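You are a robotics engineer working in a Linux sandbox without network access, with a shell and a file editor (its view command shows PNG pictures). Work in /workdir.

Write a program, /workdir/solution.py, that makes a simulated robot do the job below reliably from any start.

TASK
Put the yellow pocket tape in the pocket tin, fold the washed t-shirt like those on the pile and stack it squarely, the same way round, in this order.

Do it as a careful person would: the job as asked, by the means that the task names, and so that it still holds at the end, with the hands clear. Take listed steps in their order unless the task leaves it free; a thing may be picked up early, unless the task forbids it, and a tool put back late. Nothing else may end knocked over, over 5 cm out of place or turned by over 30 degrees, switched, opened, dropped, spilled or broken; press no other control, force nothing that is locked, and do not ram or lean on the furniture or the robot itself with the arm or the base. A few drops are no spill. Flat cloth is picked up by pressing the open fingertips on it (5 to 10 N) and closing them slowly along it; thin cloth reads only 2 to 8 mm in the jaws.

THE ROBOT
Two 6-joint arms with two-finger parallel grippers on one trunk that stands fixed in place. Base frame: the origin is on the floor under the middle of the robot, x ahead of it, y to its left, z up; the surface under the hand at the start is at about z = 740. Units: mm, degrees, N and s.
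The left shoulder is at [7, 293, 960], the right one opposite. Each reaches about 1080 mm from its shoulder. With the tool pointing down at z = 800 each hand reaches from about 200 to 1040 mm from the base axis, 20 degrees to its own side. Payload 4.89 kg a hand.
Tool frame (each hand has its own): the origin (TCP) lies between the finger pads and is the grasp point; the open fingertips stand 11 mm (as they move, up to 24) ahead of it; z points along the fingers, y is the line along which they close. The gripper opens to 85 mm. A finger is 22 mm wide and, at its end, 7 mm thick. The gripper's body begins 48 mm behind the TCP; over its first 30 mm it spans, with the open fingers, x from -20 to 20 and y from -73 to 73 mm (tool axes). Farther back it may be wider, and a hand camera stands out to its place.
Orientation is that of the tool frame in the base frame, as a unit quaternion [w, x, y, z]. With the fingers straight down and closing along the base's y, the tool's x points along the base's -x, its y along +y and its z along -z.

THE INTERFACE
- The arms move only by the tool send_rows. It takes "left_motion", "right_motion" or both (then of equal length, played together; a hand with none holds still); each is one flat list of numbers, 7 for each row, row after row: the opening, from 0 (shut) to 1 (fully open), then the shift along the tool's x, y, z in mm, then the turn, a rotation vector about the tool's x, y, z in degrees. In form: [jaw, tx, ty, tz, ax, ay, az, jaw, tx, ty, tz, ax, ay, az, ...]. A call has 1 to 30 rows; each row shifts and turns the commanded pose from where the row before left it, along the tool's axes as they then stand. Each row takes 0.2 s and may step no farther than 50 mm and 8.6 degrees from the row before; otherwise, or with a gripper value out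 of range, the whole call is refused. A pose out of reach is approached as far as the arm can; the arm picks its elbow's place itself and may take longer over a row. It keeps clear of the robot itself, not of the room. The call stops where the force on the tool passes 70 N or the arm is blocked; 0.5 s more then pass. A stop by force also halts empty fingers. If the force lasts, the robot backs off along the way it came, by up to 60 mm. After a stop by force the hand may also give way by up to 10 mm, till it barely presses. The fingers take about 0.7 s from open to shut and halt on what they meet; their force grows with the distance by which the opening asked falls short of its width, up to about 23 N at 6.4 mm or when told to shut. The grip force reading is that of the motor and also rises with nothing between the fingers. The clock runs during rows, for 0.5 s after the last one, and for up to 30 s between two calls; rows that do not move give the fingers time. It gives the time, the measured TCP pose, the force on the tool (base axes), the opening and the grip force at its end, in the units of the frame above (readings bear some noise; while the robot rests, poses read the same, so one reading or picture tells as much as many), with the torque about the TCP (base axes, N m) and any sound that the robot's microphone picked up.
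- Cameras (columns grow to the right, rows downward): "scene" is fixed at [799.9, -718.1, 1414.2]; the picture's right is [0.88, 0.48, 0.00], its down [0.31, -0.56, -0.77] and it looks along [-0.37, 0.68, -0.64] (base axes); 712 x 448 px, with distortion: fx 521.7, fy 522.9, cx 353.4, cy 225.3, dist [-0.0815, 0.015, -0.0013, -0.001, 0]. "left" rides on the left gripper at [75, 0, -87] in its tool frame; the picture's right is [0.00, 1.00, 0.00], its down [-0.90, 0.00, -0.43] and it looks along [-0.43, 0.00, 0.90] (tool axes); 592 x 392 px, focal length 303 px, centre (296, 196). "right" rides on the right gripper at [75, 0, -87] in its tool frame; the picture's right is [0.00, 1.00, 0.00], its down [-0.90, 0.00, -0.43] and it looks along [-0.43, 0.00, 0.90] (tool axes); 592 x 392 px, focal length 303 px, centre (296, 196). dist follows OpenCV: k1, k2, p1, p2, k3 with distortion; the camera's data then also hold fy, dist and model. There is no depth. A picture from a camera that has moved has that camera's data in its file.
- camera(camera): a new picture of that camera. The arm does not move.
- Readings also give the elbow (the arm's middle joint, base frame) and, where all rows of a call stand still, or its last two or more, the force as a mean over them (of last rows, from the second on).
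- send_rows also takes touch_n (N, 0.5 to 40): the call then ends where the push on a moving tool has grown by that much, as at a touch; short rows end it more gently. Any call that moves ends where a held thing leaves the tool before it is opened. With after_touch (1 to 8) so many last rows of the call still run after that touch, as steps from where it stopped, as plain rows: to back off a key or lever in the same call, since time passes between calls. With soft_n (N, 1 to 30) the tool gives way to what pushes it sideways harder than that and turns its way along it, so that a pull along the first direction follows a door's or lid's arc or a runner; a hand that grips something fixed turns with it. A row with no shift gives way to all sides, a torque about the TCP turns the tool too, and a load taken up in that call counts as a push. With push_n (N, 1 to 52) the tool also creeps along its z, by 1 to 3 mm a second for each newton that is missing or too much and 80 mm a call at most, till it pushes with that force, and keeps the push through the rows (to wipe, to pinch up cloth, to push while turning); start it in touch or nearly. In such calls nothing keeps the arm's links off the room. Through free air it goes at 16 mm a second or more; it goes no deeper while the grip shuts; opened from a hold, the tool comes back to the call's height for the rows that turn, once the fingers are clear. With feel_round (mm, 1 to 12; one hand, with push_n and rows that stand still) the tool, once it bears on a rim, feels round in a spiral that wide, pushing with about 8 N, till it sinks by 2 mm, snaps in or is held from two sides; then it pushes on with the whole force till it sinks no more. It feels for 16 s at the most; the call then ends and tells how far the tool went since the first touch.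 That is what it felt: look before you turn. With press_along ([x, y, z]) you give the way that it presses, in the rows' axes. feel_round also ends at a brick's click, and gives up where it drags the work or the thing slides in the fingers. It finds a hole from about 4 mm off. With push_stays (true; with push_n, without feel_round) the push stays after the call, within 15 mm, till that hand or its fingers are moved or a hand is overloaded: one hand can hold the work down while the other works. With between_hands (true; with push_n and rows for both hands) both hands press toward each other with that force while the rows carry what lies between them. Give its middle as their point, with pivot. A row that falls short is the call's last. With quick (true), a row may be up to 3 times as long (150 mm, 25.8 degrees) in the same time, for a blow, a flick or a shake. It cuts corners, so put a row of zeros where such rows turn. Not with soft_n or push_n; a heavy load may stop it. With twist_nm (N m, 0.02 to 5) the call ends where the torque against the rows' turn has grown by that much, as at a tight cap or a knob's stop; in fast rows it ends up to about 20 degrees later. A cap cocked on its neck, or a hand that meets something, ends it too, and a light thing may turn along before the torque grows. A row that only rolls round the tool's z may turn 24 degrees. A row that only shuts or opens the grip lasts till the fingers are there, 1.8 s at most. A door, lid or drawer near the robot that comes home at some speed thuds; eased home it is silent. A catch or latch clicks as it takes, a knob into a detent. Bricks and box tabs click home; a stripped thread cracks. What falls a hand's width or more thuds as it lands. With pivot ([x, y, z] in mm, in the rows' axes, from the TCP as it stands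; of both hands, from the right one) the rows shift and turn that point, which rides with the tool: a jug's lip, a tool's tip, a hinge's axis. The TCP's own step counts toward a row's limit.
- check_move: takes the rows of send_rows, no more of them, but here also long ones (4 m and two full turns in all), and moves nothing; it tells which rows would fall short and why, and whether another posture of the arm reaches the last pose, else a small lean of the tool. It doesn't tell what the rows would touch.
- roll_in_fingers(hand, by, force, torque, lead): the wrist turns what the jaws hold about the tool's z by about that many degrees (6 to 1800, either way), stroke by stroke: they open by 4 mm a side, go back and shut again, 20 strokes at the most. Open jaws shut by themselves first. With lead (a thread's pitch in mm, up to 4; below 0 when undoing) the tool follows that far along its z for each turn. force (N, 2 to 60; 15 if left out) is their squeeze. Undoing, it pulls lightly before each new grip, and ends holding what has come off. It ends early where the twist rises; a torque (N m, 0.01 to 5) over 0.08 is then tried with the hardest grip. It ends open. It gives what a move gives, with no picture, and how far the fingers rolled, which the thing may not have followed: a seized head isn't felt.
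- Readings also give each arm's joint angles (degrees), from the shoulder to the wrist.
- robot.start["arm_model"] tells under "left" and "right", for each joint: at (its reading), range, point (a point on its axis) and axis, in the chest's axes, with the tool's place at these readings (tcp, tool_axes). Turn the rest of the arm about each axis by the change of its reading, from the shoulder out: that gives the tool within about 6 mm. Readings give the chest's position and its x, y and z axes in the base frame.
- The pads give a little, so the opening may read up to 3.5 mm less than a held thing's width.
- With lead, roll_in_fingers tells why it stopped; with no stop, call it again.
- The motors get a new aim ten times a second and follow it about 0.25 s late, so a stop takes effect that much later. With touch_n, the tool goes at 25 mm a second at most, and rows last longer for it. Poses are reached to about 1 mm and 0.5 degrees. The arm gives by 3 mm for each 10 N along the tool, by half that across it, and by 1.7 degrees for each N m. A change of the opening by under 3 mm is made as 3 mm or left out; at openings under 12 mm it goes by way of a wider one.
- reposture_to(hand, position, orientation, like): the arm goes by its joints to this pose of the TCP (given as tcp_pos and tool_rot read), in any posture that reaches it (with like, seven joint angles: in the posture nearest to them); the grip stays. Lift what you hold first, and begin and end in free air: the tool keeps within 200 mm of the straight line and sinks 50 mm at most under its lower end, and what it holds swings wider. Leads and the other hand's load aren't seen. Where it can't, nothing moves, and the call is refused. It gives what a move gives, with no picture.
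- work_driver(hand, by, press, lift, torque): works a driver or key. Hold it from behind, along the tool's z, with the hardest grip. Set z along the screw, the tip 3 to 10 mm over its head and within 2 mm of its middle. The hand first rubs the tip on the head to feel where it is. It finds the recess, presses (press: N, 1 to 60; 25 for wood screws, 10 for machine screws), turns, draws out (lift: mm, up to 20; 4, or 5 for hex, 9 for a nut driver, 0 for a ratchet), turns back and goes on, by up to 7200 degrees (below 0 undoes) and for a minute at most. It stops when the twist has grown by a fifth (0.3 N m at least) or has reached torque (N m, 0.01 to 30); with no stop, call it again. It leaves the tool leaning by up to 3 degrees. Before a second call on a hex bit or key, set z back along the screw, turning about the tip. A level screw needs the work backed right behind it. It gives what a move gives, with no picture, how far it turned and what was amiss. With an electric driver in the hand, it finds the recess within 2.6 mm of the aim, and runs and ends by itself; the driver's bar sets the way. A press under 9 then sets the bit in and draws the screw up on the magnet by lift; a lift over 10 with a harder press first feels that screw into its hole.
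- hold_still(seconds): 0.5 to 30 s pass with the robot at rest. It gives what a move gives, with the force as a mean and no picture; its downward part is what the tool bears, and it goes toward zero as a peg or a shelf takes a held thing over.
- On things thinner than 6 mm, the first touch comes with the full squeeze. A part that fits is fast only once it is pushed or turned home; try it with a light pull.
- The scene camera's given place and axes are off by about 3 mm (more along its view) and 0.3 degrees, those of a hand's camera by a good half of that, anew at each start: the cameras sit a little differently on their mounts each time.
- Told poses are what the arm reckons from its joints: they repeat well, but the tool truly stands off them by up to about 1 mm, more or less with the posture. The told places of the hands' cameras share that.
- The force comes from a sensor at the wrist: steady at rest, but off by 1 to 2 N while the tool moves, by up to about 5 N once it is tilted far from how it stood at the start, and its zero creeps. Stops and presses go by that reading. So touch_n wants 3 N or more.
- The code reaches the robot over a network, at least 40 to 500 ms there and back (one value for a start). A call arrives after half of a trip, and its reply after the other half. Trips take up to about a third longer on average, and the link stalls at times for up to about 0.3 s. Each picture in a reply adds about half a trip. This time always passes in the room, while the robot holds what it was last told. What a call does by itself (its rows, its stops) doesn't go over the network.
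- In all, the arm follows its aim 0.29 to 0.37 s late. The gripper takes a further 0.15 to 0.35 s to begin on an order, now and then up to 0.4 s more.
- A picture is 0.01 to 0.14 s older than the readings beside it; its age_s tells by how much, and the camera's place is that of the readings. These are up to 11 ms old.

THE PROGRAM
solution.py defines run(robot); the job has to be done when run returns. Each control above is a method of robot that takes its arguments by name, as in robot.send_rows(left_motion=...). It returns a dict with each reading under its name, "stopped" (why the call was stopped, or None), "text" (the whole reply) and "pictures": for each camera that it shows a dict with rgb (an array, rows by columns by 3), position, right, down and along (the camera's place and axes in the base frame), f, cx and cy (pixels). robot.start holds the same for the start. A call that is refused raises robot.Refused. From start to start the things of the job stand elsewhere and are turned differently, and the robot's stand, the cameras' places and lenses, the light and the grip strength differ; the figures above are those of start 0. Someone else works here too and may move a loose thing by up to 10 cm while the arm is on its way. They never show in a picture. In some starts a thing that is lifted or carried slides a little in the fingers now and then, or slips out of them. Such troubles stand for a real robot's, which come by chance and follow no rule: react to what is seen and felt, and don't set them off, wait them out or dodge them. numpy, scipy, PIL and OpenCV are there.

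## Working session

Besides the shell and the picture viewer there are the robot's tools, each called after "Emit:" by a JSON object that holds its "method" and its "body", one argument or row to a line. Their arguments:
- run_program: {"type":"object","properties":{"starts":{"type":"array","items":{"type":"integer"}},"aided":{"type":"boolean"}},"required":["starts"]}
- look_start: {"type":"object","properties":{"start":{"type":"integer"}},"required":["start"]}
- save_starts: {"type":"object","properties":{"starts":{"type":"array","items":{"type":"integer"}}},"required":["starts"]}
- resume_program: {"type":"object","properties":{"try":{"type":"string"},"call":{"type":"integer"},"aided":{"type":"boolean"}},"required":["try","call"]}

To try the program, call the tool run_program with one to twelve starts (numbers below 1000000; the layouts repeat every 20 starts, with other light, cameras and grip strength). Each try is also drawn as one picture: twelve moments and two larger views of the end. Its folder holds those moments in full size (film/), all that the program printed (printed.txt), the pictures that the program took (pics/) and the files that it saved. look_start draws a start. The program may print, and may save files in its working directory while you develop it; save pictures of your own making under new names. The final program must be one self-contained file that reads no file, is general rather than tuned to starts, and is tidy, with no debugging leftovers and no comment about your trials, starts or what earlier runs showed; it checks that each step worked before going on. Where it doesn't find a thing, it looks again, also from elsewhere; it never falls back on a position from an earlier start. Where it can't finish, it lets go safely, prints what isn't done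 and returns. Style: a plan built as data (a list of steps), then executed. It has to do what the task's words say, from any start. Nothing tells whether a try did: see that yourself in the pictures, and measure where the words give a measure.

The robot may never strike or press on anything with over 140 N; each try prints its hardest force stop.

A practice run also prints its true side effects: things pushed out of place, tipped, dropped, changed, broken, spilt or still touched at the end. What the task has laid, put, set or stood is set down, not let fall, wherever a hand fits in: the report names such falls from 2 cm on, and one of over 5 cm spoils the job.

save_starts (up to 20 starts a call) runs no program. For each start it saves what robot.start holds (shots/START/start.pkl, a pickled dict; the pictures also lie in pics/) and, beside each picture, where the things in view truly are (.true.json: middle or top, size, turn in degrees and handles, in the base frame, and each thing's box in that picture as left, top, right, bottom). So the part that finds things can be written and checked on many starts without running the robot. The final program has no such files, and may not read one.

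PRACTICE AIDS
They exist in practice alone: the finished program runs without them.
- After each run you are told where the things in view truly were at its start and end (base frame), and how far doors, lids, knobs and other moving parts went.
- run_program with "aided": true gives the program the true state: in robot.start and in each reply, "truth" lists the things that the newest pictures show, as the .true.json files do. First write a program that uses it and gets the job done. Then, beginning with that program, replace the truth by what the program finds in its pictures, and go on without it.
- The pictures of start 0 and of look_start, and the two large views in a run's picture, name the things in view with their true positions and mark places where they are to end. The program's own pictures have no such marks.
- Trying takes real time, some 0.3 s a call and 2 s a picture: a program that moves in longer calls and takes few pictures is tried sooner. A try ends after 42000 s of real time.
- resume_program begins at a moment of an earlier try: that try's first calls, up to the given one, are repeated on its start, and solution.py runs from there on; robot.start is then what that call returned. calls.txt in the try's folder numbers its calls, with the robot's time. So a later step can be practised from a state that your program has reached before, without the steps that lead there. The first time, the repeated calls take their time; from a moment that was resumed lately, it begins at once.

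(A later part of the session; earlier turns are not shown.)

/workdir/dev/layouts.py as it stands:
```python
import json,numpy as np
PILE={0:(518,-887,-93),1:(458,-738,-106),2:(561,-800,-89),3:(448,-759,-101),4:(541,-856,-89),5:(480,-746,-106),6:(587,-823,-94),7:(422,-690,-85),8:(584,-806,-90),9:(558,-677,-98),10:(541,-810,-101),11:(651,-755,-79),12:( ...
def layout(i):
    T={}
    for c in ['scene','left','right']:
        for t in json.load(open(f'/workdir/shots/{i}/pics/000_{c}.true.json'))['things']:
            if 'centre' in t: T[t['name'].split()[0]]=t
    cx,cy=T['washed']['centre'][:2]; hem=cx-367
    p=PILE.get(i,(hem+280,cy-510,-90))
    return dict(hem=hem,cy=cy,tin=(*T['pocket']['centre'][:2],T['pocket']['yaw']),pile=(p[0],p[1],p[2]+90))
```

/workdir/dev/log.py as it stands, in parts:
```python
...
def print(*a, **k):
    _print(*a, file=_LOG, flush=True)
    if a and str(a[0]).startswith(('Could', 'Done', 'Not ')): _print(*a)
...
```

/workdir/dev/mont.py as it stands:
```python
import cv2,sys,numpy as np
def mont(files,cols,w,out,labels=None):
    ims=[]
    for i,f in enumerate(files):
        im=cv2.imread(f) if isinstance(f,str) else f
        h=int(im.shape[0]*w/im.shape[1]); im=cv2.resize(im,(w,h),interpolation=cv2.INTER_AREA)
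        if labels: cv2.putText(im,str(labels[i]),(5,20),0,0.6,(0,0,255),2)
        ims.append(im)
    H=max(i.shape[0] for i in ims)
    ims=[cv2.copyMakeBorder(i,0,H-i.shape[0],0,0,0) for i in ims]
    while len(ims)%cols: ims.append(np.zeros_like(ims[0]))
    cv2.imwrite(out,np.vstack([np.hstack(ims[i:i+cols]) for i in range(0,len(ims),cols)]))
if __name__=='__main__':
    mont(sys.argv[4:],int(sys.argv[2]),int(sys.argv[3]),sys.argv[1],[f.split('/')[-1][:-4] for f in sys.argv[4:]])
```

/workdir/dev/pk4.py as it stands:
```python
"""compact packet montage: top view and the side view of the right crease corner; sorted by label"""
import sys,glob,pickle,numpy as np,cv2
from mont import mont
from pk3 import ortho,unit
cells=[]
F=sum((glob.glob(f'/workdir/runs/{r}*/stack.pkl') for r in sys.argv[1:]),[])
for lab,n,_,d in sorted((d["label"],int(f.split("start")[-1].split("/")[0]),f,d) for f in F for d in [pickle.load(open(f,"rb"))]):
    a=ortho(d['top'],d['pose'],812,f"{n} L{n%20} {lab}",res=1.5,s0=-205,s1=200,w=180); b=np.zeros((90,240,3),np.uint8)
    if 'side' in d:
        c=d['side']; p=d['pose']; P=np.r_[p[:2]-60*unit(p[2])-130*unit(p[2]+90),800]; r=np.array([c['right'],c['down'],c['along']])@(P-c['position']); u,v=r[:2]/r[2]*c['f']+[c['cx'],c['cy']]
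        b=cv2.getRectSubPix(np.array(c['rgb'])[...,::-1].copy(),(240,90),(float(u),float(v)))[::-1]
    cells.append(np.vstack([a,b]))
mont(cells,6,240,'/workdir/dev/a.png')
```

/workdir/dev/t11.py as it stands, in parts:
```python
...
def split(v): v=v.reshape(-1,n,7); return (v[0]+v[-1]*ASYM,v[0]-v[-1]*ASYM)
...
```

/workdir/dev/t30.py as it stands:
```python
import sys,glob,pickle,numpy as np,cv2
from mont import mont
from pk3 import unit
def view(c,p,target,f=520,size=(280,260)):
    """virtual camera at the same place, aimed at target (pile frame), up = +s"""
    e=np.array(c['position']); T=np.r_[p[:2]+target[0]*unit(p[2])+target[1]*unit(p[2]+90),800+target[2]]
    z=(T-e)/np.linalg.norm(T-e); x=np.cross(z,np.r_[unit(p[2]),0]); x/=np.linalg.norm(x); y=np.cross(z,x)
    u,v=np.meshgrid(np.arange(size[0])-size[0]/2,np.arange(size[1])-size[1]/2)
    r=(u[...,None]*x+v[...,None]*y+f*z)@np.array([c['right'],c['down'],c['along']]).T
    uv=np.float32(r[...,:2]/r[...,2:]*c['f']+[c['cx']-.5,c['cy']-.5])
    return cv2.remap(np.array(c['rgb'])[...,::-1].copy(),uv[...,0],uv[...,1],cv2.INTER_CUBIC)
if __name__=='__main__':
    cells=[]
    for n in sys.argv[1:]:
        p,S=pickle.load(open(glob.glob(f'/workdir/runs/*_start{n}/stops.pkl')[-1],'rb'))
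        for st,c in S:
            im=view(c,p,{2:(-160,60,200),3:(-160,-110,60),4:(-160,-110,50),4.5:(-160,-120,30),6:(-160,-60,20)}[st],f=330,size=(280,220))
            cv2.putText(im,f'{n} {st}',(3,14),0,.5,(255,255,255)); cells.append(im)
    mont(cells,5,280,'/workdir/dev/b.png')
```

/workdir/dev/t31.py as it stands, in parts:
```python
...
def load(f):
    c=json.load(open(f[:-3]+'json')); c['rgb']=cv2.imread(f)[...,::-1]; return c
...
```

Emit:
{"method": "run_program", "body": {
  "starts": [7245,7265,7285,7305,7249,7269,7289,7257,7277,7297,7317,7250]
}}

```text
start 7245: the program ran to its end; ended at 303 s after 129 calls; force stops 0; side effects: none; picture: runs/036_start7245/film.png
truly, at the start (base frame, mm): yellow pocket tape middle [292.0, 149.0, 753.0], turned 56.0 degrees; pocket tin top [521.0, 225.0, 743.0], turned -98.0 degrees; washed orange crew t-shirt middle [605.0, -190.0, 742.0], its own corners (two of the hem, then the upper outer ends) [[238.0, 59.0, 742.0], [238.0, -439.0, 742.0], [787.0, -552.0, 741.0], [787.0, 172.0, 741.0]], the middle of its top edge [918.0, -190.0, 742.0], 100% lying open; pocket tin middle [521.0, 225.0, 754.0], turned -8.0 degrees
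truly, at the end (base frame, mm): yellow pocket tape middle [522.0, 225.0, 757.0], turned -8.0 degrees; pocket tin top [521.0, 225.0, 743.0], turned -98.0 degrees; washed orange crew t-shirt middle [466.0, -743.0, 810.0], its own corners (two of the hem, then the upper outer ends) [[605.0, -740.0, 800.0], [588.0, -796.0, 801.0], [525.0, -689.0, 800.0], [527.0, -802.0, 808.0]], the middle of its top edge [648.0, -778.0, 800.0], 29% lying open; folded orange crew t-shirt middle [480.0, -738.0, 789.0], turned -105.0 degrees; folded orange crew t-shirt middle [487.0, -746.0, 769.0], turned -103.0 degrees; folded orange crew t-shirt middle [492.0, -746.0, 749.0], turned -105.0 degrees; pocket tin middle [521.0, 225.0, 754.0], turned -8.0 degrees
Z J A W R B K P
Done.

start 7265: the program ran to its end; ended at 284 s after 129 calls; force stops 0; side effects: none; picture: runs/036_start7265/film.png
truly, at the start (base frame, mm): yellow pocket tape middle [292.0, 149.0, 753.0], turned 56.0 degrees; pocket tin top [521.0, 225.0, 743.0], turned -98.0 degrees; washed orange crew t-shirt middle [605.0, -190.0, 742.0], its own corners (two of the hem, then the upper outer ends) [[238.0, 59.0, 742.0], [238.0, -439.0, 742.0], [787.0, -552.0, 741.0], [787.0, 172.0, 741.0]], the middle of its top edge [918.0, -190.0, 742.0], 100% lying open; pocket tin middle [521.0, 225.0, 754.0], turned -8.0 degrees
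truly, at the end (base frame, mm): yellow pocket tape middle [522.0, 226.0, 757.0], turned -8.0 degrees; pocket tin top [521.0, 225.0, 743.0], turned -98.0 degrees; washed orange crew t-shirt middle [474.0, -738.0, 811.0], its own corners (two of the hem, then the upper outer ends) [[609.0, -735.0, 800.0], [595.0, -789.0, 800.0], [538.0, -691.0, 800.0], [535.0, -782.0, 808.0]], the middle of its top edge [661.0, -773.0, 800.0], 29% lying open; folded orange crew t-shirt middle [484.0, -735.0, 789.0], turned -104.0 degrees; folded orange crew t-shirt middle [491.0, -742.0, 769.0], turned -103.0 degrees; folded orange crew t-shirt middle [495.0, -742.0, 749.0], turned -105.0 degrees; pocket tin middle [521.0, 225.0, 754.0], turned -8.0 degrees
W R B K P Z J A
Done.

start 7285: the program ran to its end; ended at 394 s after 155 calls; force stops 0; side effects: none; picture: runs/036_start7285/film.png
truly, at the start (base frame, mm): yellow pocket tape middle [292.0, 149.0, 753.0], turned 56.0 degrees; pocket tin top [521.0, 225.0, 743.0], turned -98.0 degrees; washed orange crew t-shirt middle [605.0, -190.0, 742.0], its own corners (two of the hem, then the upper outer ends) [[238.0, 59.0, 742.0], [238.0, -439.0, 742.0], [788.0, -552.0, 741.0], [787.0, 172.0, 741.0]], the middle of its top edge [919.0, -190.0, 742.0], 100% lying open; pocket tin middle [521.0, 225.0, 754.0], turned -8.0 degrees
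truly, at the end (base frame, mm): yellow pocket tape middle [540.0, 224.0, 757.0], turned 88.0 degrees; pocket tin top [540.0, 228.0, 743.0], turned -93.0 degrees; washed orange crew t-shirt middle [468.0, -743.0, 810.0], its own corners (two of the hem, then the upper outer ends) [[598.0, -757.0, 800.0], [598.0, -800.0, 800.0], [528.0, -688.0, 800.0], [533.0, -802.0, 808.0]], the middle of its top edge [654.0, -775.0, 800.0], 29% lying open; folded orange crew t-shirt middle [488.0, -739.0, 789.0], turned -104.0 degrees; folded orange crew t-shirt middle [495.0, -747.0, 769.0], turned -103.0 degrees; folded orange crew t-shirt middle [501.0, -746.0, 749.0], turned -105.0 degrees; pocket tin middle [540.0, 228.0, 754.0], turned -3.0 degrees
Could not put the tape in the tin: stopped in row 11 (left hand): the held thing left the tool; the commanded pose is now the measured one.
Could not put the tape in the tin: the tin is not to be seen.
K P Z J A W R B
Done.

start 7305: the program ran to its end; ended at 312 s after 129 calls; force stops 0; side effects: none; picture: runs/036_start7305/film.png
truly, at the start (base frame, mm): yellow pocket tape middle [292.0, 149.0, 753.0], turned 56.0 degrees; pocket tin top [521.0, 225.0, 743.0], turned -98.0 degrees; washed orange crew t-shirt middle [605.0, -190.0, 742.0], its own corners (two of the hem, then the upper outer ends) [[238.0, 59.0, 742.0], [238.0, -439.0, 742.0], [787.0, -552.0, 741.0], [787.0, 172.0, 741.0]], the middle of its top edge [918.0, -190.0, 742.0], 100% lying open; pocket tin middle [521.0, 225.0, 754.0], turned -8.0 degrees
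truly, at the end (base frame, mm): yellow pocket tape middle [521.0, 226.0, 757.0], turned -8.0 degrees; pocket tin top [521.0, 225.0, 743.0], turned -98.0 degrees; washed orange crew t-shirt middle [470.0, -745.0, 810.0], its own corners (two of the hem, then the upper outer ends) [[599.0, -745.0, 800.0], [595.0, -807.0, 800.0], [547.0, -701.0, 800.0], [520.0, -819.0, 808.0]], the middle of its top edge [658.0, -774.0, 800.0], 29% lying open; folded orange crew t-shirt middle [485.0, -739.0, 789.0], turned -105.0 degrees; folded orange crew t-shirt middle [492.0, -746.0, 769.0], turned -104.0 degrees; folded orange crew t-shirt middle [497.0, -745.0, 749.0], turned -105.0 degrees; pocket tin middle [521.0, 225.0, 754.0], turned -8.0 degrees
J A W R B K P Z
Done.

start 7249: the program ran to its end; ended at 346 s after 134 calls; force stops 0; side effects: none; picture: runs/036_start7249/film.png
truly, at the start (base frame, mm): yellow pocket tape middle [428.0, 325.0, 753.0], turned -164.0 degrees; pocket tin top [513.0, 186.0, 743.0], turned -107.0 degrees; washed orange crew t-shirt middle [705.0, -140.0, 742.0], its own corners (two of the hem, then the upper outer ends) [[338.0, 109.0, 742.0], [338.0, -389.0, 742.0], [887.0, -502.0, 741.0], [887.0, 222.0, 741.0]], the middle of its top edge [1018.0, -140.0, 742.0], 100% lying open; pocket tin middle [513.0, 186.0, 754.0], turned -17.0 degrees
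truly, at the end (base frame, mm): yellow pocket tape middle [513.0, 184.0, 757.0], turned -108.0 degrees; pocket tin top [513.0, 186.0, 743.0], turned -107.0 degrees; washed orange crew t-shirt middle [543.0, -664.0, 808.0], its own corners (two of the hem, then the upper outer ends) [[678.0, -647.0, 800.0], [659.0, -746.0, 801.0], [599.0, -660.0, 800.0], [607.0, -719.0, 807.0]], the middle of its top edge [735.0, -658.0, 800.0], 32% lying open; folded orange crew t-shirt middle [565.0, -667.0, 789.0], turned -97.0 degrees; folded orange crew t-shirt middle [574.0, -680.0, 769.0], turned -96.0 degrees; folded orange crew t-shirt middle [579.0, -681.0, 749.0], turned -98.0 degrees; pocket tin middle [513.0, 186.0, 754.0], turned -17.0 degrees
R B K P Z J A W
Done.

start 7269: the program ran to its end; ended at 336 s after 129 calls; force stops 0; side effects: none; picture: runs/036_start7269/film.png
truly, at the start (base frame, mm): yellow pocket tape middle [428.0, 325.0, 753.0], turned -164.0 degrees; pocket tin top [513.0, 186.0, 743.0], turned -107.0 degrees; washed orange crew t-shirt middle [705.0, -140.0, 742.0], its own corners (two of the hem, then the upper outer ends) [[338.0, 109.0, 742.0], [338.0, -389.0, 742.0], [887.0, -502.0, 741.0], [887.0, 222.0, 741.0]], the middle of its top edge [1018.0, -140.0, 742.0], 100% lying open; pocket tin middle [513.0, 186.0, 754.0], turned -17.0 degrees
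truly, at the end (base frame, mm): yellow pocket tape middle [511.0, 183.0, 757.0], turned -108.0 degrees; pocket tin top [513.0, 186.0, 743.0], turned -107.0 degrees; washed orange crew t-shirt middle [550.0, -681.0, 812.0], its own corners (two of the hem, then the upper outer ends) [[677.0, -655.0, 800.0], [685.0, -716.0, 800.0], [610.0, -633.0, 800.0], [610.0, -728.0, 808.0]], the middle of its top edge [735.0, -683.0, 801.0], 29% lying open; folded orange crew t-shirt middle [556.0, -672.0, 789.0], turned -97.0 degrees; folded orange crew t-shirt middle [565.0, -683.0, 769.0], turned -96.0 degrees; folded orange crew t-shirt middle [570.0, -686.0, 749.0], turned -98.0 degrees; pocket tin middle [513.0, 186.0, 754.0], turned -17.0 degrees
P Z J A W R B K
Done.

start 7289: the program ran to its end; ended at 290 s after 129 calls; force stops 0; side effects: none; picture: runs/036_start7289/film.png
truly, at the start (base frame, mm): yellow pocket tape middle [428.0, 325.0, 753.0], turned -164.0 degrees; pocket tin top [513.0, 186.0, 743.0], turned -107.0 degrees; washed orange crew t-shirt middle [705.0, -140.0, 742.0], its own corners (two of the hem, then the upper outer ends) [[338.0, 109.0, 742.0], [338.0, -389.0, 742.0], [887.0, -502.0, 741.0], [887.0, 222.0, 741.0]], the middle of its top edge [1018.0, -140.0, 742.0], 100% lying open; pocket tin middle [513.0, 186.0, 754.0], turned -17.0 degrees
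truly, at the end (base frame, mm): yellow pocket tape middle [512.0, 185.0, 757.0], turned -108.0 degrees; pocket tin top [513.0, 186.0, 743.0], turned -107.0 degrees; washed orange crew t-shirt middle [546.0, -675.0, 811.0], its own corners (two of the hem, then the upper outer ends) [[682.0, -649.0, 800.0], [684.0, -714.0, 800.0], [609.0, -617.0, 800.0], [610.0, -724.0, 808.0]], the middle of its top edge [732.0, -682.0, 800.0], 28% lying open; folded orange crew t-shirt middle [559.0, -670.0, 789.0], turned -97.0 degrees; folded orange crew t-shirt middle [568.0, -682.0, 769.0], turned -96.0 degrees; folded orange crew t-shirt middle [573.0, -685.0, 749.0], turned -97.0 degrees; pocket tin middle [513.0, 186.0, 754.0], turned -17.0 degrees
A W R B K P Z J
Done.

start 7257: the program ran to its end; ended at 314 s after 129 calls; force stops 0; side effects: none; picture: runs/036_start7257/film.png
truly, at the start (base frame, mm): yellow pocket tape middle [382.0, 9.0, 753.0], turned 95.0 degrees; pocket tin top [550.0, 147.0, 743.0], turned -81.0 degrees; washed orange crew t-shirt middle [705.0, -340.0, 742.0], its own corners (two of the hem, then the upper outer ends) [[338.0, -91.0, 742.0], [338.0, -589.0, 742.0], [888.0, -702.0, 741.0], [887.0, 22.0, 741.0]], the middle of its top edge [1019.0, -340.0, 742.0], 100% lying open; pocket tin middle [550.0, 147.0, 754.0], turned 9.0 degrees
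truly, at the end (base frame, mm): yellow pocket tape middle [549.0, 149.0, 757.0], turned 8.0 degrees; pocket tin top [550.0, 147.0, 743.0], turned -81.0 degrees; washed orange crew t-shirt middle [628.0, -920.0, 812.0], its own corners (two of the hem, then the upper outer ends) [[753.0, -929.0, 800.0], [753.0, -988.0, 800.0], [702.0, -881.0, 800.0], [679.0, -970.0, 810.0]], the middle of its top edge [815.0, -946.0, 800.0], 29% lying open; pocket tin middle [550.0, 147.0, 754.0], turned 9.0 degrees; folded orange crew t-shirt middle [643.0, -915.0, 789.0], turned -104.0 degrees; folded orange crew t-shirt middle [650.0, -923.0, 769.0], turned -103.0 degrees; folded orange crew t-shirt middle [655.0, -923.0, 749.0], turned -105.0 degrees
R B K P Z J A W
Done.

start 7277: the program ran to its end; ended at 304 s after 129 calls; force stops 0; side effects: none; picture: runs/036_start7277/film.png
truly, at the start (base frame, mm): yellow pocket tape middle [382.0, 9.0, 753.0], turned 95.0 degrees; pocket tin top [550.0, 147.0, 743.0], turned -81.0 degrees; washed orange crew t-shirt middle [705.0, -340.0, 742.0], its own corners (two of the hem, then the upper outer ends) [[338.0, -91.0, 742.0], [338.0, -589.0, 742.0], [888.0, -702.0, 741.0], [887.0, 22.0, 741.0]], the middle of its top edge [1019.0, -340.0, 742.0], 100% lying open; pocket tin middle [550.0, 147.0, 754.0], turned 9.0 degrees
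truly, at the end (base frame, mm): yellow pocket tape middle [550.0, 149.0, 757.0], turned 8.0 degrees; pocket tin top [550.0, 147.0, 743.0], turned -81.0 degrees; washed orange crew t-shirt middle [629.0, -916.0, 810.0], its own corners (two of the hem, then the upper outer ends) [[776.0, -898.0, 800.0], [762.0, -968.0, 800.0], [685.0, -871.0, 800.0], [670.0, -973.0, 814.0]], the middle of its top edge [811.0, -947.0, 800.0], 29% lying open; pocket tin middle [550.0, 147.0, 754.0], turned 9.0 degrees; folded orange crew t-shirt middle [644.0, -911.0, 789.0], turned -104.0 degrees; folded orange crew t-shirt middle [650.0, -919.0, 769.0], turned -103.0 degrees; folded orange crew t-shirt middle [655.0, -919.0, 749.0], turned -104.0 degrees
P Z J A W R B K
Done.

start 7297: the program ran to its end; ended at 300 s after 129 calls; force stops 0; side effects: none; picture: runs/036_start7297/film.png
truly, at the start (base frame, mm): yellow pocket tape middle [382.0, 9.0, 753.0], turned 95.0 degrees; pocket tin top [550.0, 147.0, 743.0], turned -81.0 degrees; washed orange crew t-shirt middle [705.0, -340.0, 742.0], its own corners (two of the hem, then the upper outer ends) [[338.0, -91.0, 742.0], [338.0, -589.0, 742.0], [888.0, -702.0, 741.0], [887.0, 22.0, 741.0]], the middle of its top edge [1019.0, -340.0, 742.0], 100% lying open; pocket tin middle [550.0, 147.0, 754.0], turned 9.0 degrees
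truly, at the end (base frame, mm): yellow pocket tape middle [552.0, 148.0, 757.0], turned 8.0 degrees; pocket tin top [550.0, 147.0, 743.0], turned -81.0 degrees; washed orange crew t-shirt middle [626.0, -914.0, 810.0], its own corners (two of the hem, then the upper outer ends) [[763.0, -913.0, 800.0], [751.0, -962.0, 800.0], [696.0, -862.0, 800.0], [674.0, -985.0, 808.0]], the middle of its top edge [806.0, -952.0, 800.0], 28% lying open; pocket tin middle [550.0, 147.0, 754.0], turned 9.0 degrees; folded orange crew t-shirt middle [636.0, -911.0, 789.0], turned -105.0 degrees; folded orange crew t-shirt middle [642.0, -919.0, 769.0], turned -103.0 degrees; folded orange crew t-shirt middle [648.0, -918.0, 749.0], turned -105.0 degrees
A W R B K P Z J
Done.

start 7317: the program ran to its end; ended at 293 s after 129 calls; force stops 0; side effects: none; picture: runs/036_start7317/film.png
truly, at the start (base frame, mm): yellow pocket tape middle [382.0, 8.0, 753.0], turned 95.0 degrees; pocket tin top [550.0, 147.0, 743.0], turned -81.0 degrees; washed orange crew t-shirt middle [705.0, -340.0, 742.0], its own corners (two of the hem, then the upper outer ends) [[338.0, -91.0, 742.0], [338.0, -589.0, 742.0], [887.0, -702.0, 741.0], [887.0, 22.0, 741.0]], the middle of its top edge [1018.0, -340.0, 742.0], 100% lying open; pocket tin middle [550.0, 147.0, 754.0], turned 9.0 degrees
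truly, at the end (base frame, mm): yellow pocket tape middle [552.0, 153.0, 757.0], turned 9.0 degrees; pocket tin top [550.0, 147.0, 743.0], turned -81.0 degrees; washed orange crew t-shirt middle [612.0, -918.0, 813.0], its own corners (two of the hem, then the upper outer ends) [[762.0, -928.0, 800.0], [734.0, -967.0, 800.0], [677.0, -873.0, 800.0], [649.0, -969.0, 809.0]], the middle of its top edge [796.0, -949.0, 800.0], 27% lying open; pocket tin middle [550.0, 147.0, 754.0], turned 9.0 degrees; folded orange crew t-shirt middle [642.0, -915.0, 789.0], turned -103.0 degrees; folded orange crew t-shirt middle [649.0, -923.0, 769.0], turned -102.0 degrees; folded orange crew t-shirt middle [654.0, -923.0, 749.0], turned -104.0 degrees
B K P Z J A W R
Done.

start 7250: the program ran to its end; ended at 320 s after 129 calls; force stops 0; side effects: none; picture: runs/036_start7250/film.png
truly, at the start (base frame, mm): yellow pocket tape middle [383.0, 127.0, 753.0], turned -124.0 degrees; pocket tin top [539.0, 259.0, 743.0], turned -118.0 degrees; washed orange crew t-shirt middle [655.0, -240.0, 742.0], its own corners (two of the hem, then the upper outer ends) [[288.0, 9.0, 742.0], [288.0, -489.0, 742.0], [838.0, -602.0, 741.0], [837.0, 122.0, 741.0]], the middle of its top edge [969.0, -240.0, 742.0], 100% lying open; pocket tin middle [539.0, 259.0, 754.0], turned -28.0 degrees
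truly, at the end (base frame, mm): yellow pocket tape middle [540.0, 258.0, 757.0], turned 152.0 degrees; pocket tin top [539.0, 259.0, 743.0], turned -118.0 degrees; washed orange crew t-shirt middle [520.0, -797.0, 812.0], its own corners (two of the hem, then the upper outer ends) [[656.0, -782.0, 800.0], [641.0, -842.0, 800.0], [581.0, -749.0, 800.0], [551.0, -859.0, 809.0]], the middle of its top edge [705.0, -826.0, 800.0], 28% lying open; folded orange crew t-shirt middle [544.0, -799.0, 789.0], turned -100.0 degrees; folded orange crew t-shirt middle [553.0, -811.0, 769.0], turned -98.0 degrees; pocket tin middle [539.0, 259.0, 754.0], turned -28.0 degrees; folded orange crew t-shirt middle [558.0, -811.0, 749.0], turned -100.0 degrees
B K P Z J A W R
Done.
```

```bash
cd /workdir/dev; export OMP_NUM_THREADS=1
cat > t43.py <<'E'
import sys,glob,pickle,numpy as np,cv2
from mont import mont
from t30 import view
cells=[]; order=sys.argv[2]
for f in sorted(glob.glob(f'/workdir/runs/{sys.argv[1]}*/trials.pkl'),key=lambda f:int(f.split('start')[-1][:4])%20):
    n=int(f.split('start')[-1][:4]); p,T=pickle.load(open(f,'rb'))
    for name in order:
        k=[i for i,t in enumerate(T) if t['name']==name][0]; t=T[k]
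        a=view(t['left'],p,(-135,-115,25),f=285,size=(170,130)); cv2.putText(a,f"{n} {name} #{k}{'*' if k==len(T)-1 else ''}",(3,126),0,.42,(255,255,255)); cells.append(a)
mont(cells,len(order),170,'b.png')
E
python t43.py 036 BKJPZAWR; python pk4.py 036
```

```text
(no output)
```

View /workdir/dev/b.png

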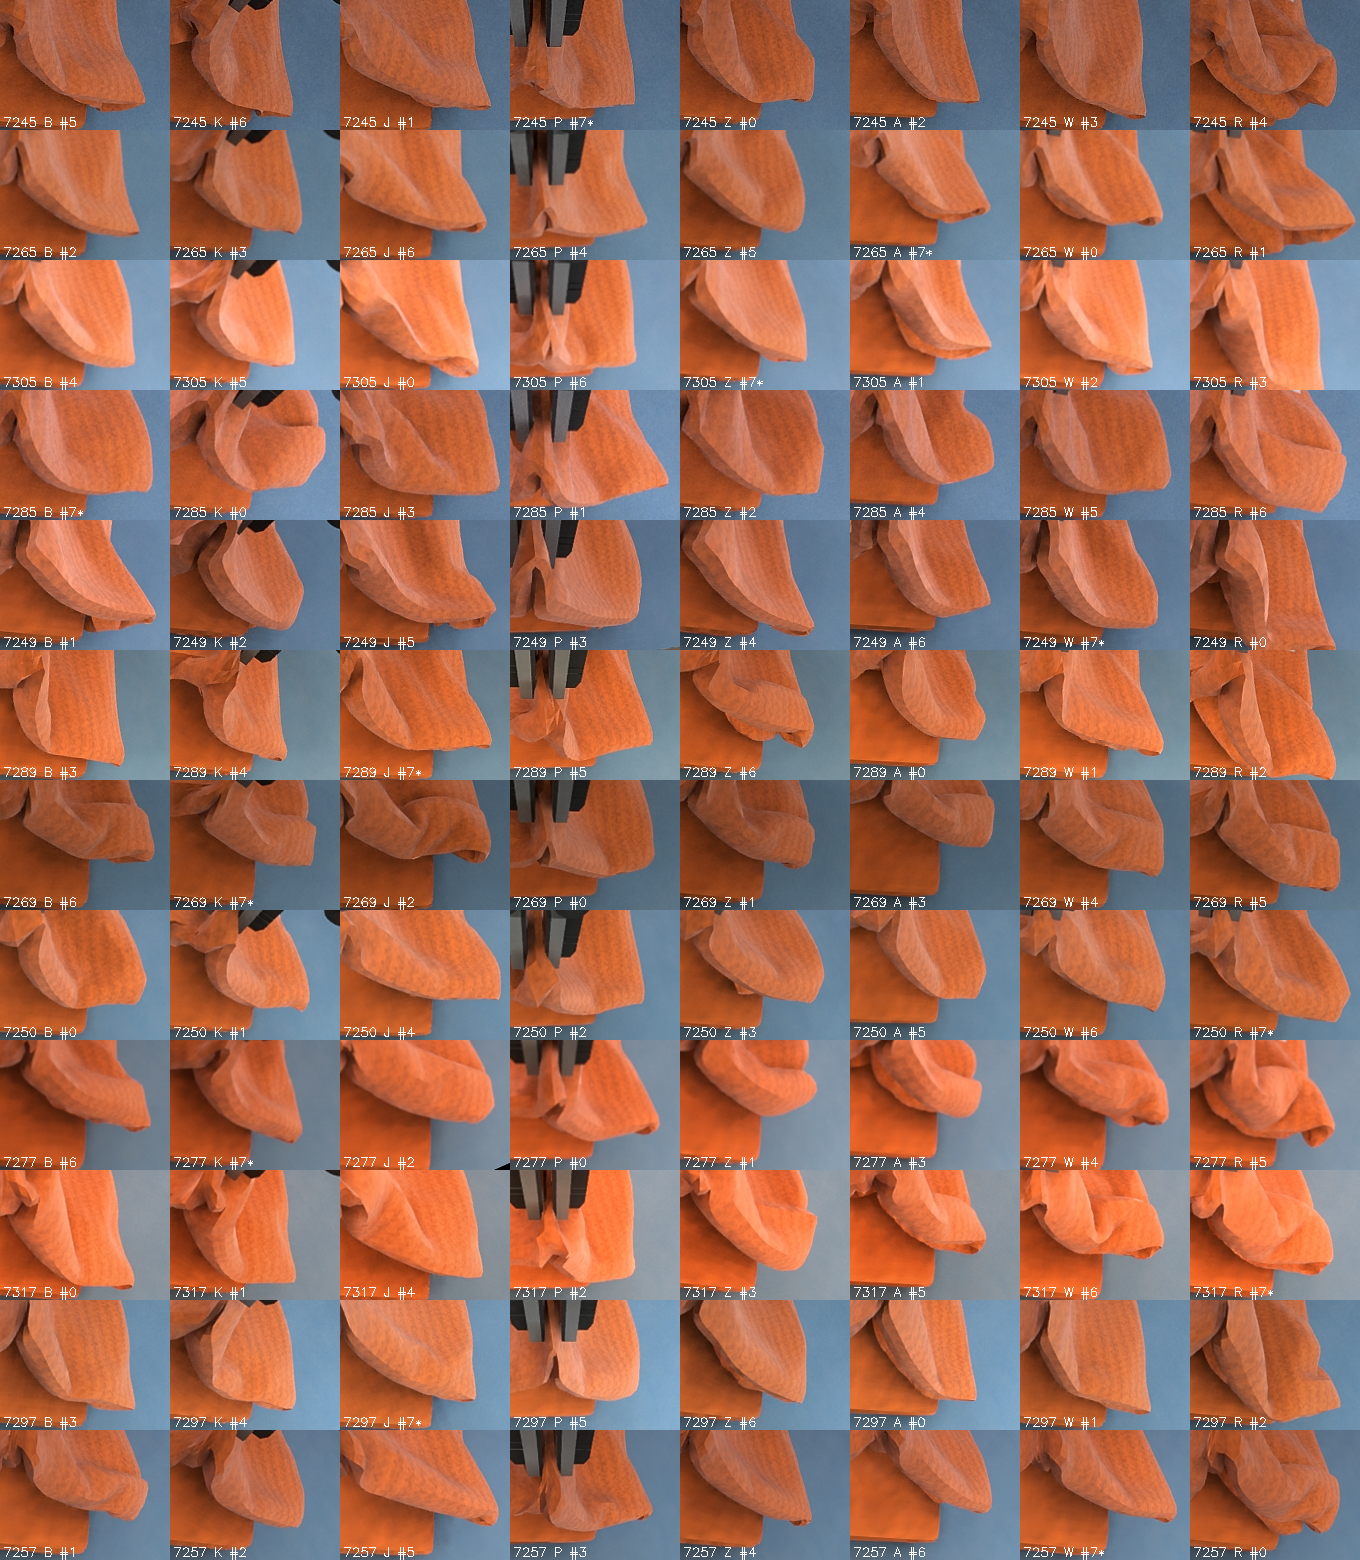

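View /workdir/dev/a.png

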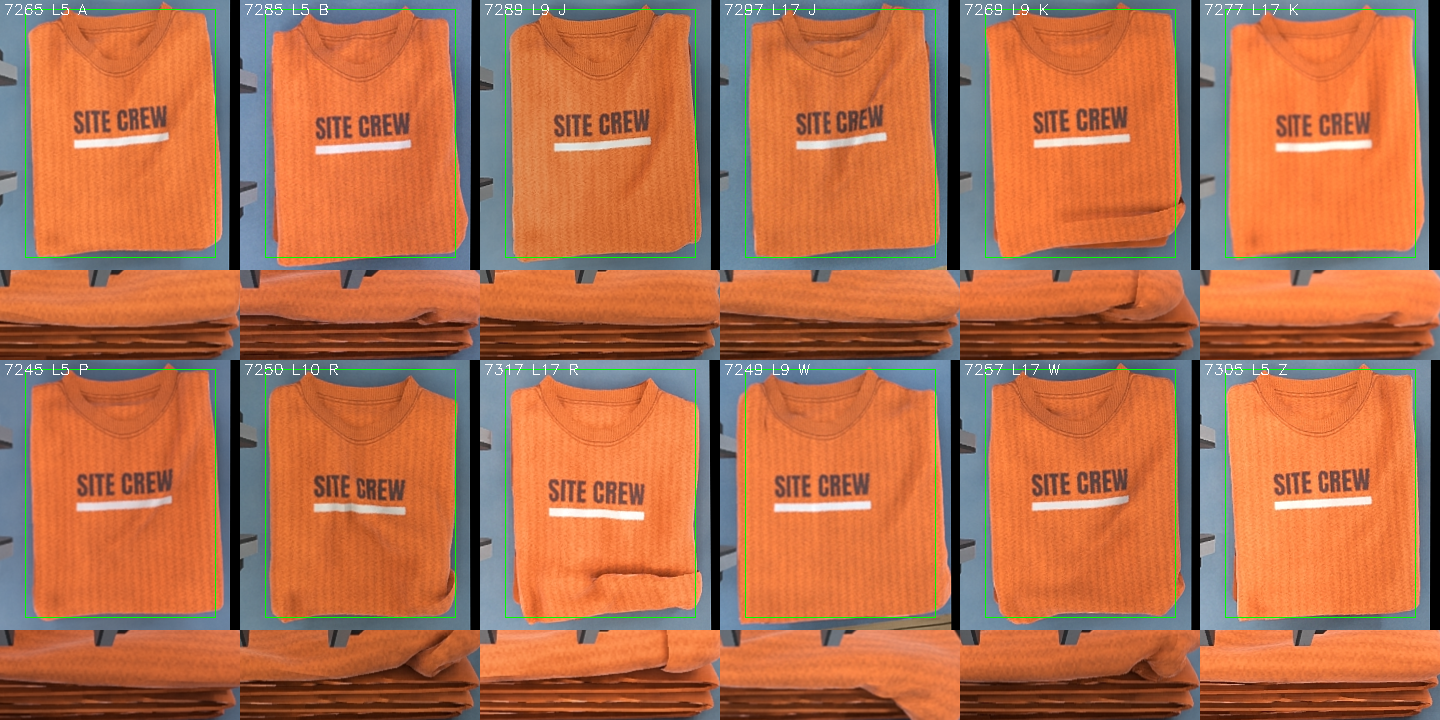

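```bash
cd /workdir/dev; export OMP_NUM_THREADS=1; python - <<'E'
import glob,re,numpy as np,pickle
num=lambda s:np.array([float(v) for v in s.split()])
unit=lambda a:np.array([np.cos(np.radians(a)),np.sin(np.radians(a))])
for d in sorted(glob.glob('/workdir/runs/036*'),key=lambda f:int(f[-4:])%20):
    log=open(d+'/log.txt').read(); p,T=pickle.load(open(d+'/trials.pkl','rb')); out=[]
    for name in 'BP':
        L=[l for l in log[log.index('VARIANT '+name):].split('\n') if ' | ' in l][:3]
        P=[[num(a) for a in re.findall(r'\| \[([^\]]*)\] F',l)] for l in L]
        out.append(name+' '+' '.join('(%d,%d|%d,%d)'%(q[0][4:]@unit(p[2]),q[0][4:]@unit(p[2]+90),q[1][4:]@unit(p[2]),q[1][4:]@unit(p[2]+90)) for q in P))
    print(d[-4:],*out,'w',[round(t['w'],1) for t in T][::7])
E
cat > t44.py <<'E'
import sys,glob,pickle,numpy as np,cv2
from mont import mont
from t30 import view
cells=[]
for f in sorted(glob.glob(f'/workdir/runs/036*/trials.pkl'),key=lambda f:int(f.split('start')[-1][:4])%20):
    n=int(f.split('start')[-1][:4]); p,T=pickle.load(open(f,'rb')); t=[t for t in T if t['name']=='P'][0]
    a=view(t['left'],p,(-120,-115,25),f=330,size=(230,230)); cv2.putText(a,f"{n}",(3,224),0,.42,(255,255,255)); cells.append(a)
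mont(cells,6,230,'b.png')
E
python t44.py; grep -n "Could\|found tin\|found tape" /workdir/runs/036_start7285/log.txt | cut -c1-200; grep -n "Could\|found tin\|found tape" /workdir/runs/035_start7217/log.txt | cut -c1-200
```

```text
7245 B (14,-28|9,-1) (17,-40|8,-3) (7,-12|3,-1) P (-8,-40|9,-2) (-4,-48|8,-3) (-14,-20|2,1) w [6.8, 6.5]
7265 B (8,-31|6,-4) (7,-46|0,5) (4,-13|0,0) P (-13,-43|6,-4) (-15,-56|0,5) (-17,-21|1,3) w [7.1, 3.7]
7305 B (8,-31|6,-3) (7,-45|0,4) (4,-13|0,0) P (-13,-42|6,-3) (-14,-55|0,4) (-17,-21|0,3) w [6.0, 4.7]
7285 B (7,-30|6,0) (12,-42|5,-1) (6,-12|2,0) P (-14,-41|6,0) (-8,-49|4,-1) (-15,-19|1,2) w [6.8, 6.1]
7249 B (5,-32|6,-1) (14,-45|6,-1) (6,-14|3,0) P (-17,-40|7,-1) (-6,-51|6,-1) (-14,-18|3,3) w [6.8, 6.4]
7289 B (13,-29|10,-1) (16,-46|6,-2) (6,-15|2,-1) P (-8,-38|10,-1) (-4,-52|7,-2) (-15,-20|2,1) w [6.8, 4.8]
7269 B (13,-29|10,0) (18,-45|8,-1) (7,-15|3,0) P (-8,-39|10,0) (-3,-51|7,-2) (-14,-20|2,1) w [6.8, 3.6]
7250 B (12,-26|8,0) (6,-43|-2,3) (4,-13|0,0) P (-9,-35|8,0) (-15,-51|-2,3) (-18,-18|0,3) w [7.2, 4.0]
7277 B (21,-30|11,-9) (28,-43|13,-5) (11,-14|4,-1) P (-1,-43|11,-9) (6,-51|14,-3) (-10,-25|4,0) w [6.5, 5.5]
7317 B (10,-36|6,-2) (18,-48|7,0) (8,-15|2,0) P (-11,-48|6,-2) (-2,-58|7,0) (-13,-26|1,0) w [3.9, 3.1]
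7297 B (16,-32|10,-1) (23,-46|9,0) (8,-16|2,0) P (-5,-43|9,-1) (1,-56|9,0) (-13,-26|1,0) w [7.6, 4.3]
7257 B (10,-35|5,-1) (18,-45|5,0) (8,-14|2,0) P (-11,-47|6,-1) (-2,-55|5,0) (-13,-25|1,1) w [6.9, 2.7]
3:   found tape [290.7 148.2 -36.3] shift None []
4:   found tin [520.2 221.9  -7.4] shift None []
8:   found tin [519.9 225.9  -7.6] shift [-0.8  4.  -0.2] []
10:   found tape [291.4 150.1 -34.4] shift [-0.6  2.   2. ] []
17:Could not put the tape in the tin: stopped in row 11 (left hand): the held thing left the tool; the commanded pose is now the measured one.
19:   found tin None shift None []
21:   found tin None shift None []
23:   found tin None shift None []
25:   found tin None shift None []
26:Could not put the tape in the tin: the tin is not to be seen.
28:   found tin None shift None []
30:   found tin None shift None []
32:   found tin None shift None []
34:   found tin [540.3 224.7  -1.6] shift [20.4  1.5  5.9] []
36:   found tape None shift None []
38:   found tape [437.9 198.7  -0.3] shift [ 93.5 122.8  34. ] []
47:   found tin [539.  228.7  -3.6] shift [-1.4  4.  -2. ] []
49:   found tape [539.5 223.5  -1.7] shift [-0.8 -1.3 -0.1] []
3:   found tape [382.1  11.5   4.2] shift None []
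4:   found tin [549.5 148.6   8.5] shift None []
8:   found tin [550.3 149.8   8.5] shift [1.  1.1 0. ] []
10:   found tape [383.2  10.2   5. ] shift [ 1.  -1.3  0.8] []
20:Could not put the tape in the tin: it met the rim of the tin.
22:   found tin [634.7 204.8  19.3] shift [91.6 41.9 10.8] []
24:   found tape [385.9  10.2   4.8] shift [ 2.7 -0.2 -0.2] []
33:   found tin [633.7 205.1  19.9] shift [-0.8  0.5  0.6] []
35:   found tape [635.6 208.1  19.6] shift [1.9 2.8 0.2] []
```

View /workdir/dev/b.png

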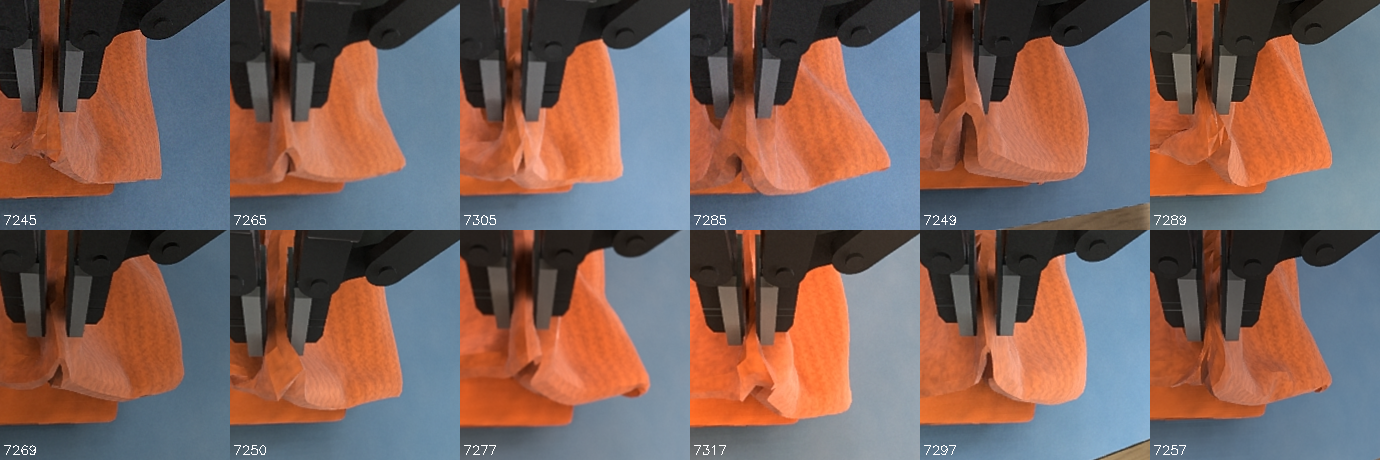

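```bash
cd /workdir/dev; export OMP_NUM_THREADS=1; sed -n '11,48p' /workdir/runs/036_start7285/log.txt | cut -c1-150; ls /workdir/runs/036_start7285/pics | grep png | sed -n '8,22p' | tr '\n' ' '; echo; grep -E "PLAN|found half|grip<pinch" /workdir/runs/035_start7208/log.txt | cut -c1-260; ls /workdir/runs/035_start7208/pics | grep png | sed -n '10,32p' | tr '\n' ' '; cat mont.py
```

```text
 22.7 (  88) travel<carry_tape<put_tape               | [291 150 784 -34   0   0] F[0 0 0] w81.3 | [ 450 -680 1000    0    0    0] F[0 1 1] w85.3 
 25.5 (  98) move<carry_tape<put_tape                 | [291 150 743 -34   0   0] F[ 0 -1  1] w81.3 
 27.3 ( 104) grip<carry_tape<put_tape                 | [291 150 743 -34   0   0] F[0 0 0] w52.0 
 30.2 ( 118) move<carry_tape<put_tape                 | [512 222 784 -95   0   0] F[0 0 0] w42.5 stopped in row 11 (left hand): the held thing left th
 31.8 ( 123) grip<put_tape                            | [512 222 784 -95   0   0] F[0 0 0] w66.3 
 33.6 ( 129) withdraw<put_tape                        | [512 222 844 -95   0   0] F[0 0 0] w66.3 | [ 450 -680 1000    0    0    0] F[0 0 1] w85.3 
Could not put the tape in the tin: stopped in row 11 (left hand): the held thing left the tool; the commanded pose is now the measured one.
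 35.8 ( 135) travel<look<find<tape_in_tin<put_tape    | [514 177 996 -98   2  12] F[-1 -1  0] w66.3 | [ 450 -681 1000    0    0    0] F[-1  0  1] w85.
   found tin None shift None []
 42.2 ( 158) travel<look<find<tape_in_tin<put_tape    | [ 550  265 1145   53   -7   -9] F[0 0 0] w66.3 | [ 450 -680 1001    0    0    0] F[0 1 0] w85.
   found tin None shift None []
 46.4 ( 177) travel<look<find<tape_in_tin<put_tape    | [ 570   69 1146   -7  -12    1] F[0 1 0] w66.3 | [ 449 -680  999    0    0    0] F[0 0 1] w85.
   found tin None shift None []
 50.4 ( 191) travel<look<find<tape_in_tin<put_tape    | [ 539  330 1147  -67   -5   11] F[ 0 -1  0] w66.3 | [ 450 -679 1000    0    0    0] F[0 0 1] w
   found tin None shift None []
Could not put the tape in the tin: the tin is not to be seen.
 53.7 ( 204) travel<look<find<tape_in_tin<put_tape    | [513 176 995 -98   1  12] F[ 0 -1  1] w66.3 | [ 450 -680 1001    0    0    0] F[0 0 1] w85.3 
   found tin None shift None []
 60.2 ( 228) travel<look<find<tape_in_tin<put_tape    | [ 550  267 1146   53   -7  -10] F[0 1 0] w66.3 | [ 450 -680 1001    0    0    0] F[0 0 1] w85.
   found tin None shift None []
 64.3 ( 251) travel<look<find<tape_in_tin<put_tape    | [ 569   69 1146   -8  -12    2] F[0 1 0] w66.3 | [ 450 -680  999    0    0    0] F[0 0 0] w85.
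   found tin None shift None []
 68.4 ( 268) travel<look<find<tape_in_tin<put_tape    | [ 540  330 1145  -68   -5   11] F[ 0 -1  0] w66.3 | [ 450 -680 1000    0    0    0] F[0 0 0] w
   found tin [540.3 224.7  -1.6] shift [20.4  1.5  5.9] []
 72.8 ( 287) travel<look<find<tape_in_tin<put_tape    | [ 263  108  896 -124    7   10] F[ 0 -1  1] w66.3 | [ 450 -680 1000    0    0    0] F[0 0 0] w
   found tape None shift None []
 79.0 ( 307) travel<look<find<tape_in_tin<put_tape    | [ 336  172 1046   26  -10   -6] F[0 0 0] w66.3 | [ 450 -680 1000    0    0    0] F[0 0 1] w85.
   found tape [437.9 198.7  -0.3] shift [ 93.5 122.8  34. ] []
 82.5 ( 323) travel<carry_tape<put_tape               | [437 199 783   0   0   0] F[0 0 0] w81.3 | [ 450 -680 1000    0    0    0] F[0 0 0] w85.3 
 85.0 ( 333) move<carry_tape<put_tape                 | [438 198 743   0   0   0] F[0 0 0] w81.3 
 86.8 ( 343) grip<carry_tape<put_tape                 | [438 198 743   0   0   0] F[-1  0  0] w52.0 
 90.7 ( 364) move<carry_tape<put_tape                 | [541 224 783  88   0   0] F[ 0  0 -1] w52.0 
 93.9 ( 381) move<carry_tape<put_tape                 | [540 225 747  88   0   0] F[0 0 1] w52.0 stopped in row 12 (left hand): the force on the tool 
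 95.4 ( 386) grip<put_tape                            | [540 225 747  88   0   0] F[0 0 0] w66.3 
 97.2 ( 392) withdraw<put_tape                        | [540 224 807  88   0   0] F[0 0 0] w66.3 | [ 450 -680 1000    0    0    0] F[0 0 0] w85.3 
103.8 ( 415) travel<look<find<tape_in_tin<put_tape    | [539 174 996 -92   0  12] F[ 0 -1  0] w66.3 | [ 450 -680 1000    0    0    0] F[0 0 0] w85.3 
   found tin [539.  228.7  -3.6] shift [-1.4  4.  -2. ] []
106.7 ( 430) travel<look<find<tape_in_tin<put_tape    | [539 175 896 -92   1  12] F[ 0 -1  0] w66.3 | [ 450 -680 1000    0    0    0] F[0 0 0] w85.3 
010_left.png 012_left.png 023_left.png 026_left.png 028_left.png 031_left.png 033_left.png 036_left.png 038_left.png 041_left.png 043_left.png 046_left.png 059_left.png 061_left.png 064_right.png 
   PLAN half [724.2 266.6] -96.0 spot [ 574.3 -405.2    0.8] args (array([ 334.7, -287.8,    0.2]), array([570.8,  30.9, -10.6]), array([ 579.8, -805.1,    0.8]), Edges(near=np.float64(300.0), far=np.float64(1095.0), left=np.float64(490.0)))
 78.0 ( 737) grip<pinch<fold<_fold<fold_across        | [662 -70 745  91   0  16] F[ 1 -1  8] w4.6 | [ 663 -502  742   90    0   -2] F[0 2 8] w4.2 
   found half-folded shirt None shift None 
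   found half-folded shirt None shift None 
   found half-folded shirt [772.1 776.6 -96.2] shift [-1.2 -5.6 -0.2] 
   found half-folded shirt None shift None 
   found half-folded shirt None shift None 
   found half-folded shirt [773.  776.5 -96.4] shift [-0.   0.9 -0.2] 
187.3 (2712) grip<pinch<_fold<fold_onto_pile          | [866 407 745 -96   1   0] F[-2 -1  8] w8.0 | [835 142 746 -96   2  19] F[-1  2  9] w4.6 
204.6 (3758) grip<pinch<_fold<fold_onto_pile          | [865 407 745 -96   0   0] F[-1  0  8] w7.6 | [835 142 745 -96   2  19] F[ 0  1 10] w6.8 
014_left.png 016_left.png 029_left.png 031_left.png 034_right.png 038_left.png 039_right.png 045_scene.png 048_scene.png 052_scene.png 057_scene.png 060_left.png 063_left.png 065_left.png 068_right.png 078_right.png 081_left.png 083_left.png 086_left.png 089_left.png 090_right.png 107_left.png 109_left.png import cv2,sys,numpy as np
def mont(files,cols,w,out,labels=None):
    ims=[]
    for i,f in enumerate(files):
        im=cv2.imread(f) if isinstance(f,str) else f
        h=int(im.shape[0]*w/im.shape[1]); im=cv2.resize(im,(w,h),interpolation=cv2.INTER_AREA)
        if labels: cv2.putText(im,str(labels[i]),(5,20),0,0.6,(0,0,255),2)
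        ims.append(im)
    H=max(i.shape[0] for i in ims)
    ims=[cv2.copyMakeBorder(i,0,H-i.shape[0],0,0,0) for i in ims]
    while len(ims)%cols: ims.append(np.zeros_like(ims[0]))
    cv2.imwrite(out,np.vstack([np.hstack(ims[i:i+cols]) for i in range(0,len(ims),cols)]))
if __name__=='__main__':
    mont(sys.argv[4:],int(sys.argv[2]),int(sys.argv[3]),sys.argv[1],[f.split('/')[-1][:-4] for f in sys.argv[4:]])
```

```bash
cd /workdir/dev; A=/workdir/runs/036_start7285/pics; B=/workdir/runs/035_start7208/pics; python mont.py b.png 3 480 $A/023_left.png $A/026_left.png $A/028_left.png $B/060_left.png $B/063_left.png $B/065_left.png; grep "^PLAN\|PLAN half" /workdir/runs/*start{3008,4068,7008}/log.txt | cut -c1-120; python -c "
from layouts import layout; print(layout(8))"
```

```text
/workdir/runs/022_start3008/log.txt:   PLAN half [781.8 219. ] -104.0 spot [ 547.  -425.6    0.8] args (array([ 333.2, -
/workdir/runs/026_start4068/log.txt:   PLAN half [712.2 266.6] -96.0 spot [ 548.  -403.8    0.6] args (array([ 335. , -2
/workdir/runs/031_start7008/log.txt:   PLAN half [781.8 219. ] -104.0 spot [ 550.1 -427.9    1.2] args (array([ 338.5, -
{'hem': 338.0, 'cy': -290.0, 'tin': (571.0, 31.0, -11.0), 'pile': (584, -806, 0)}
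```

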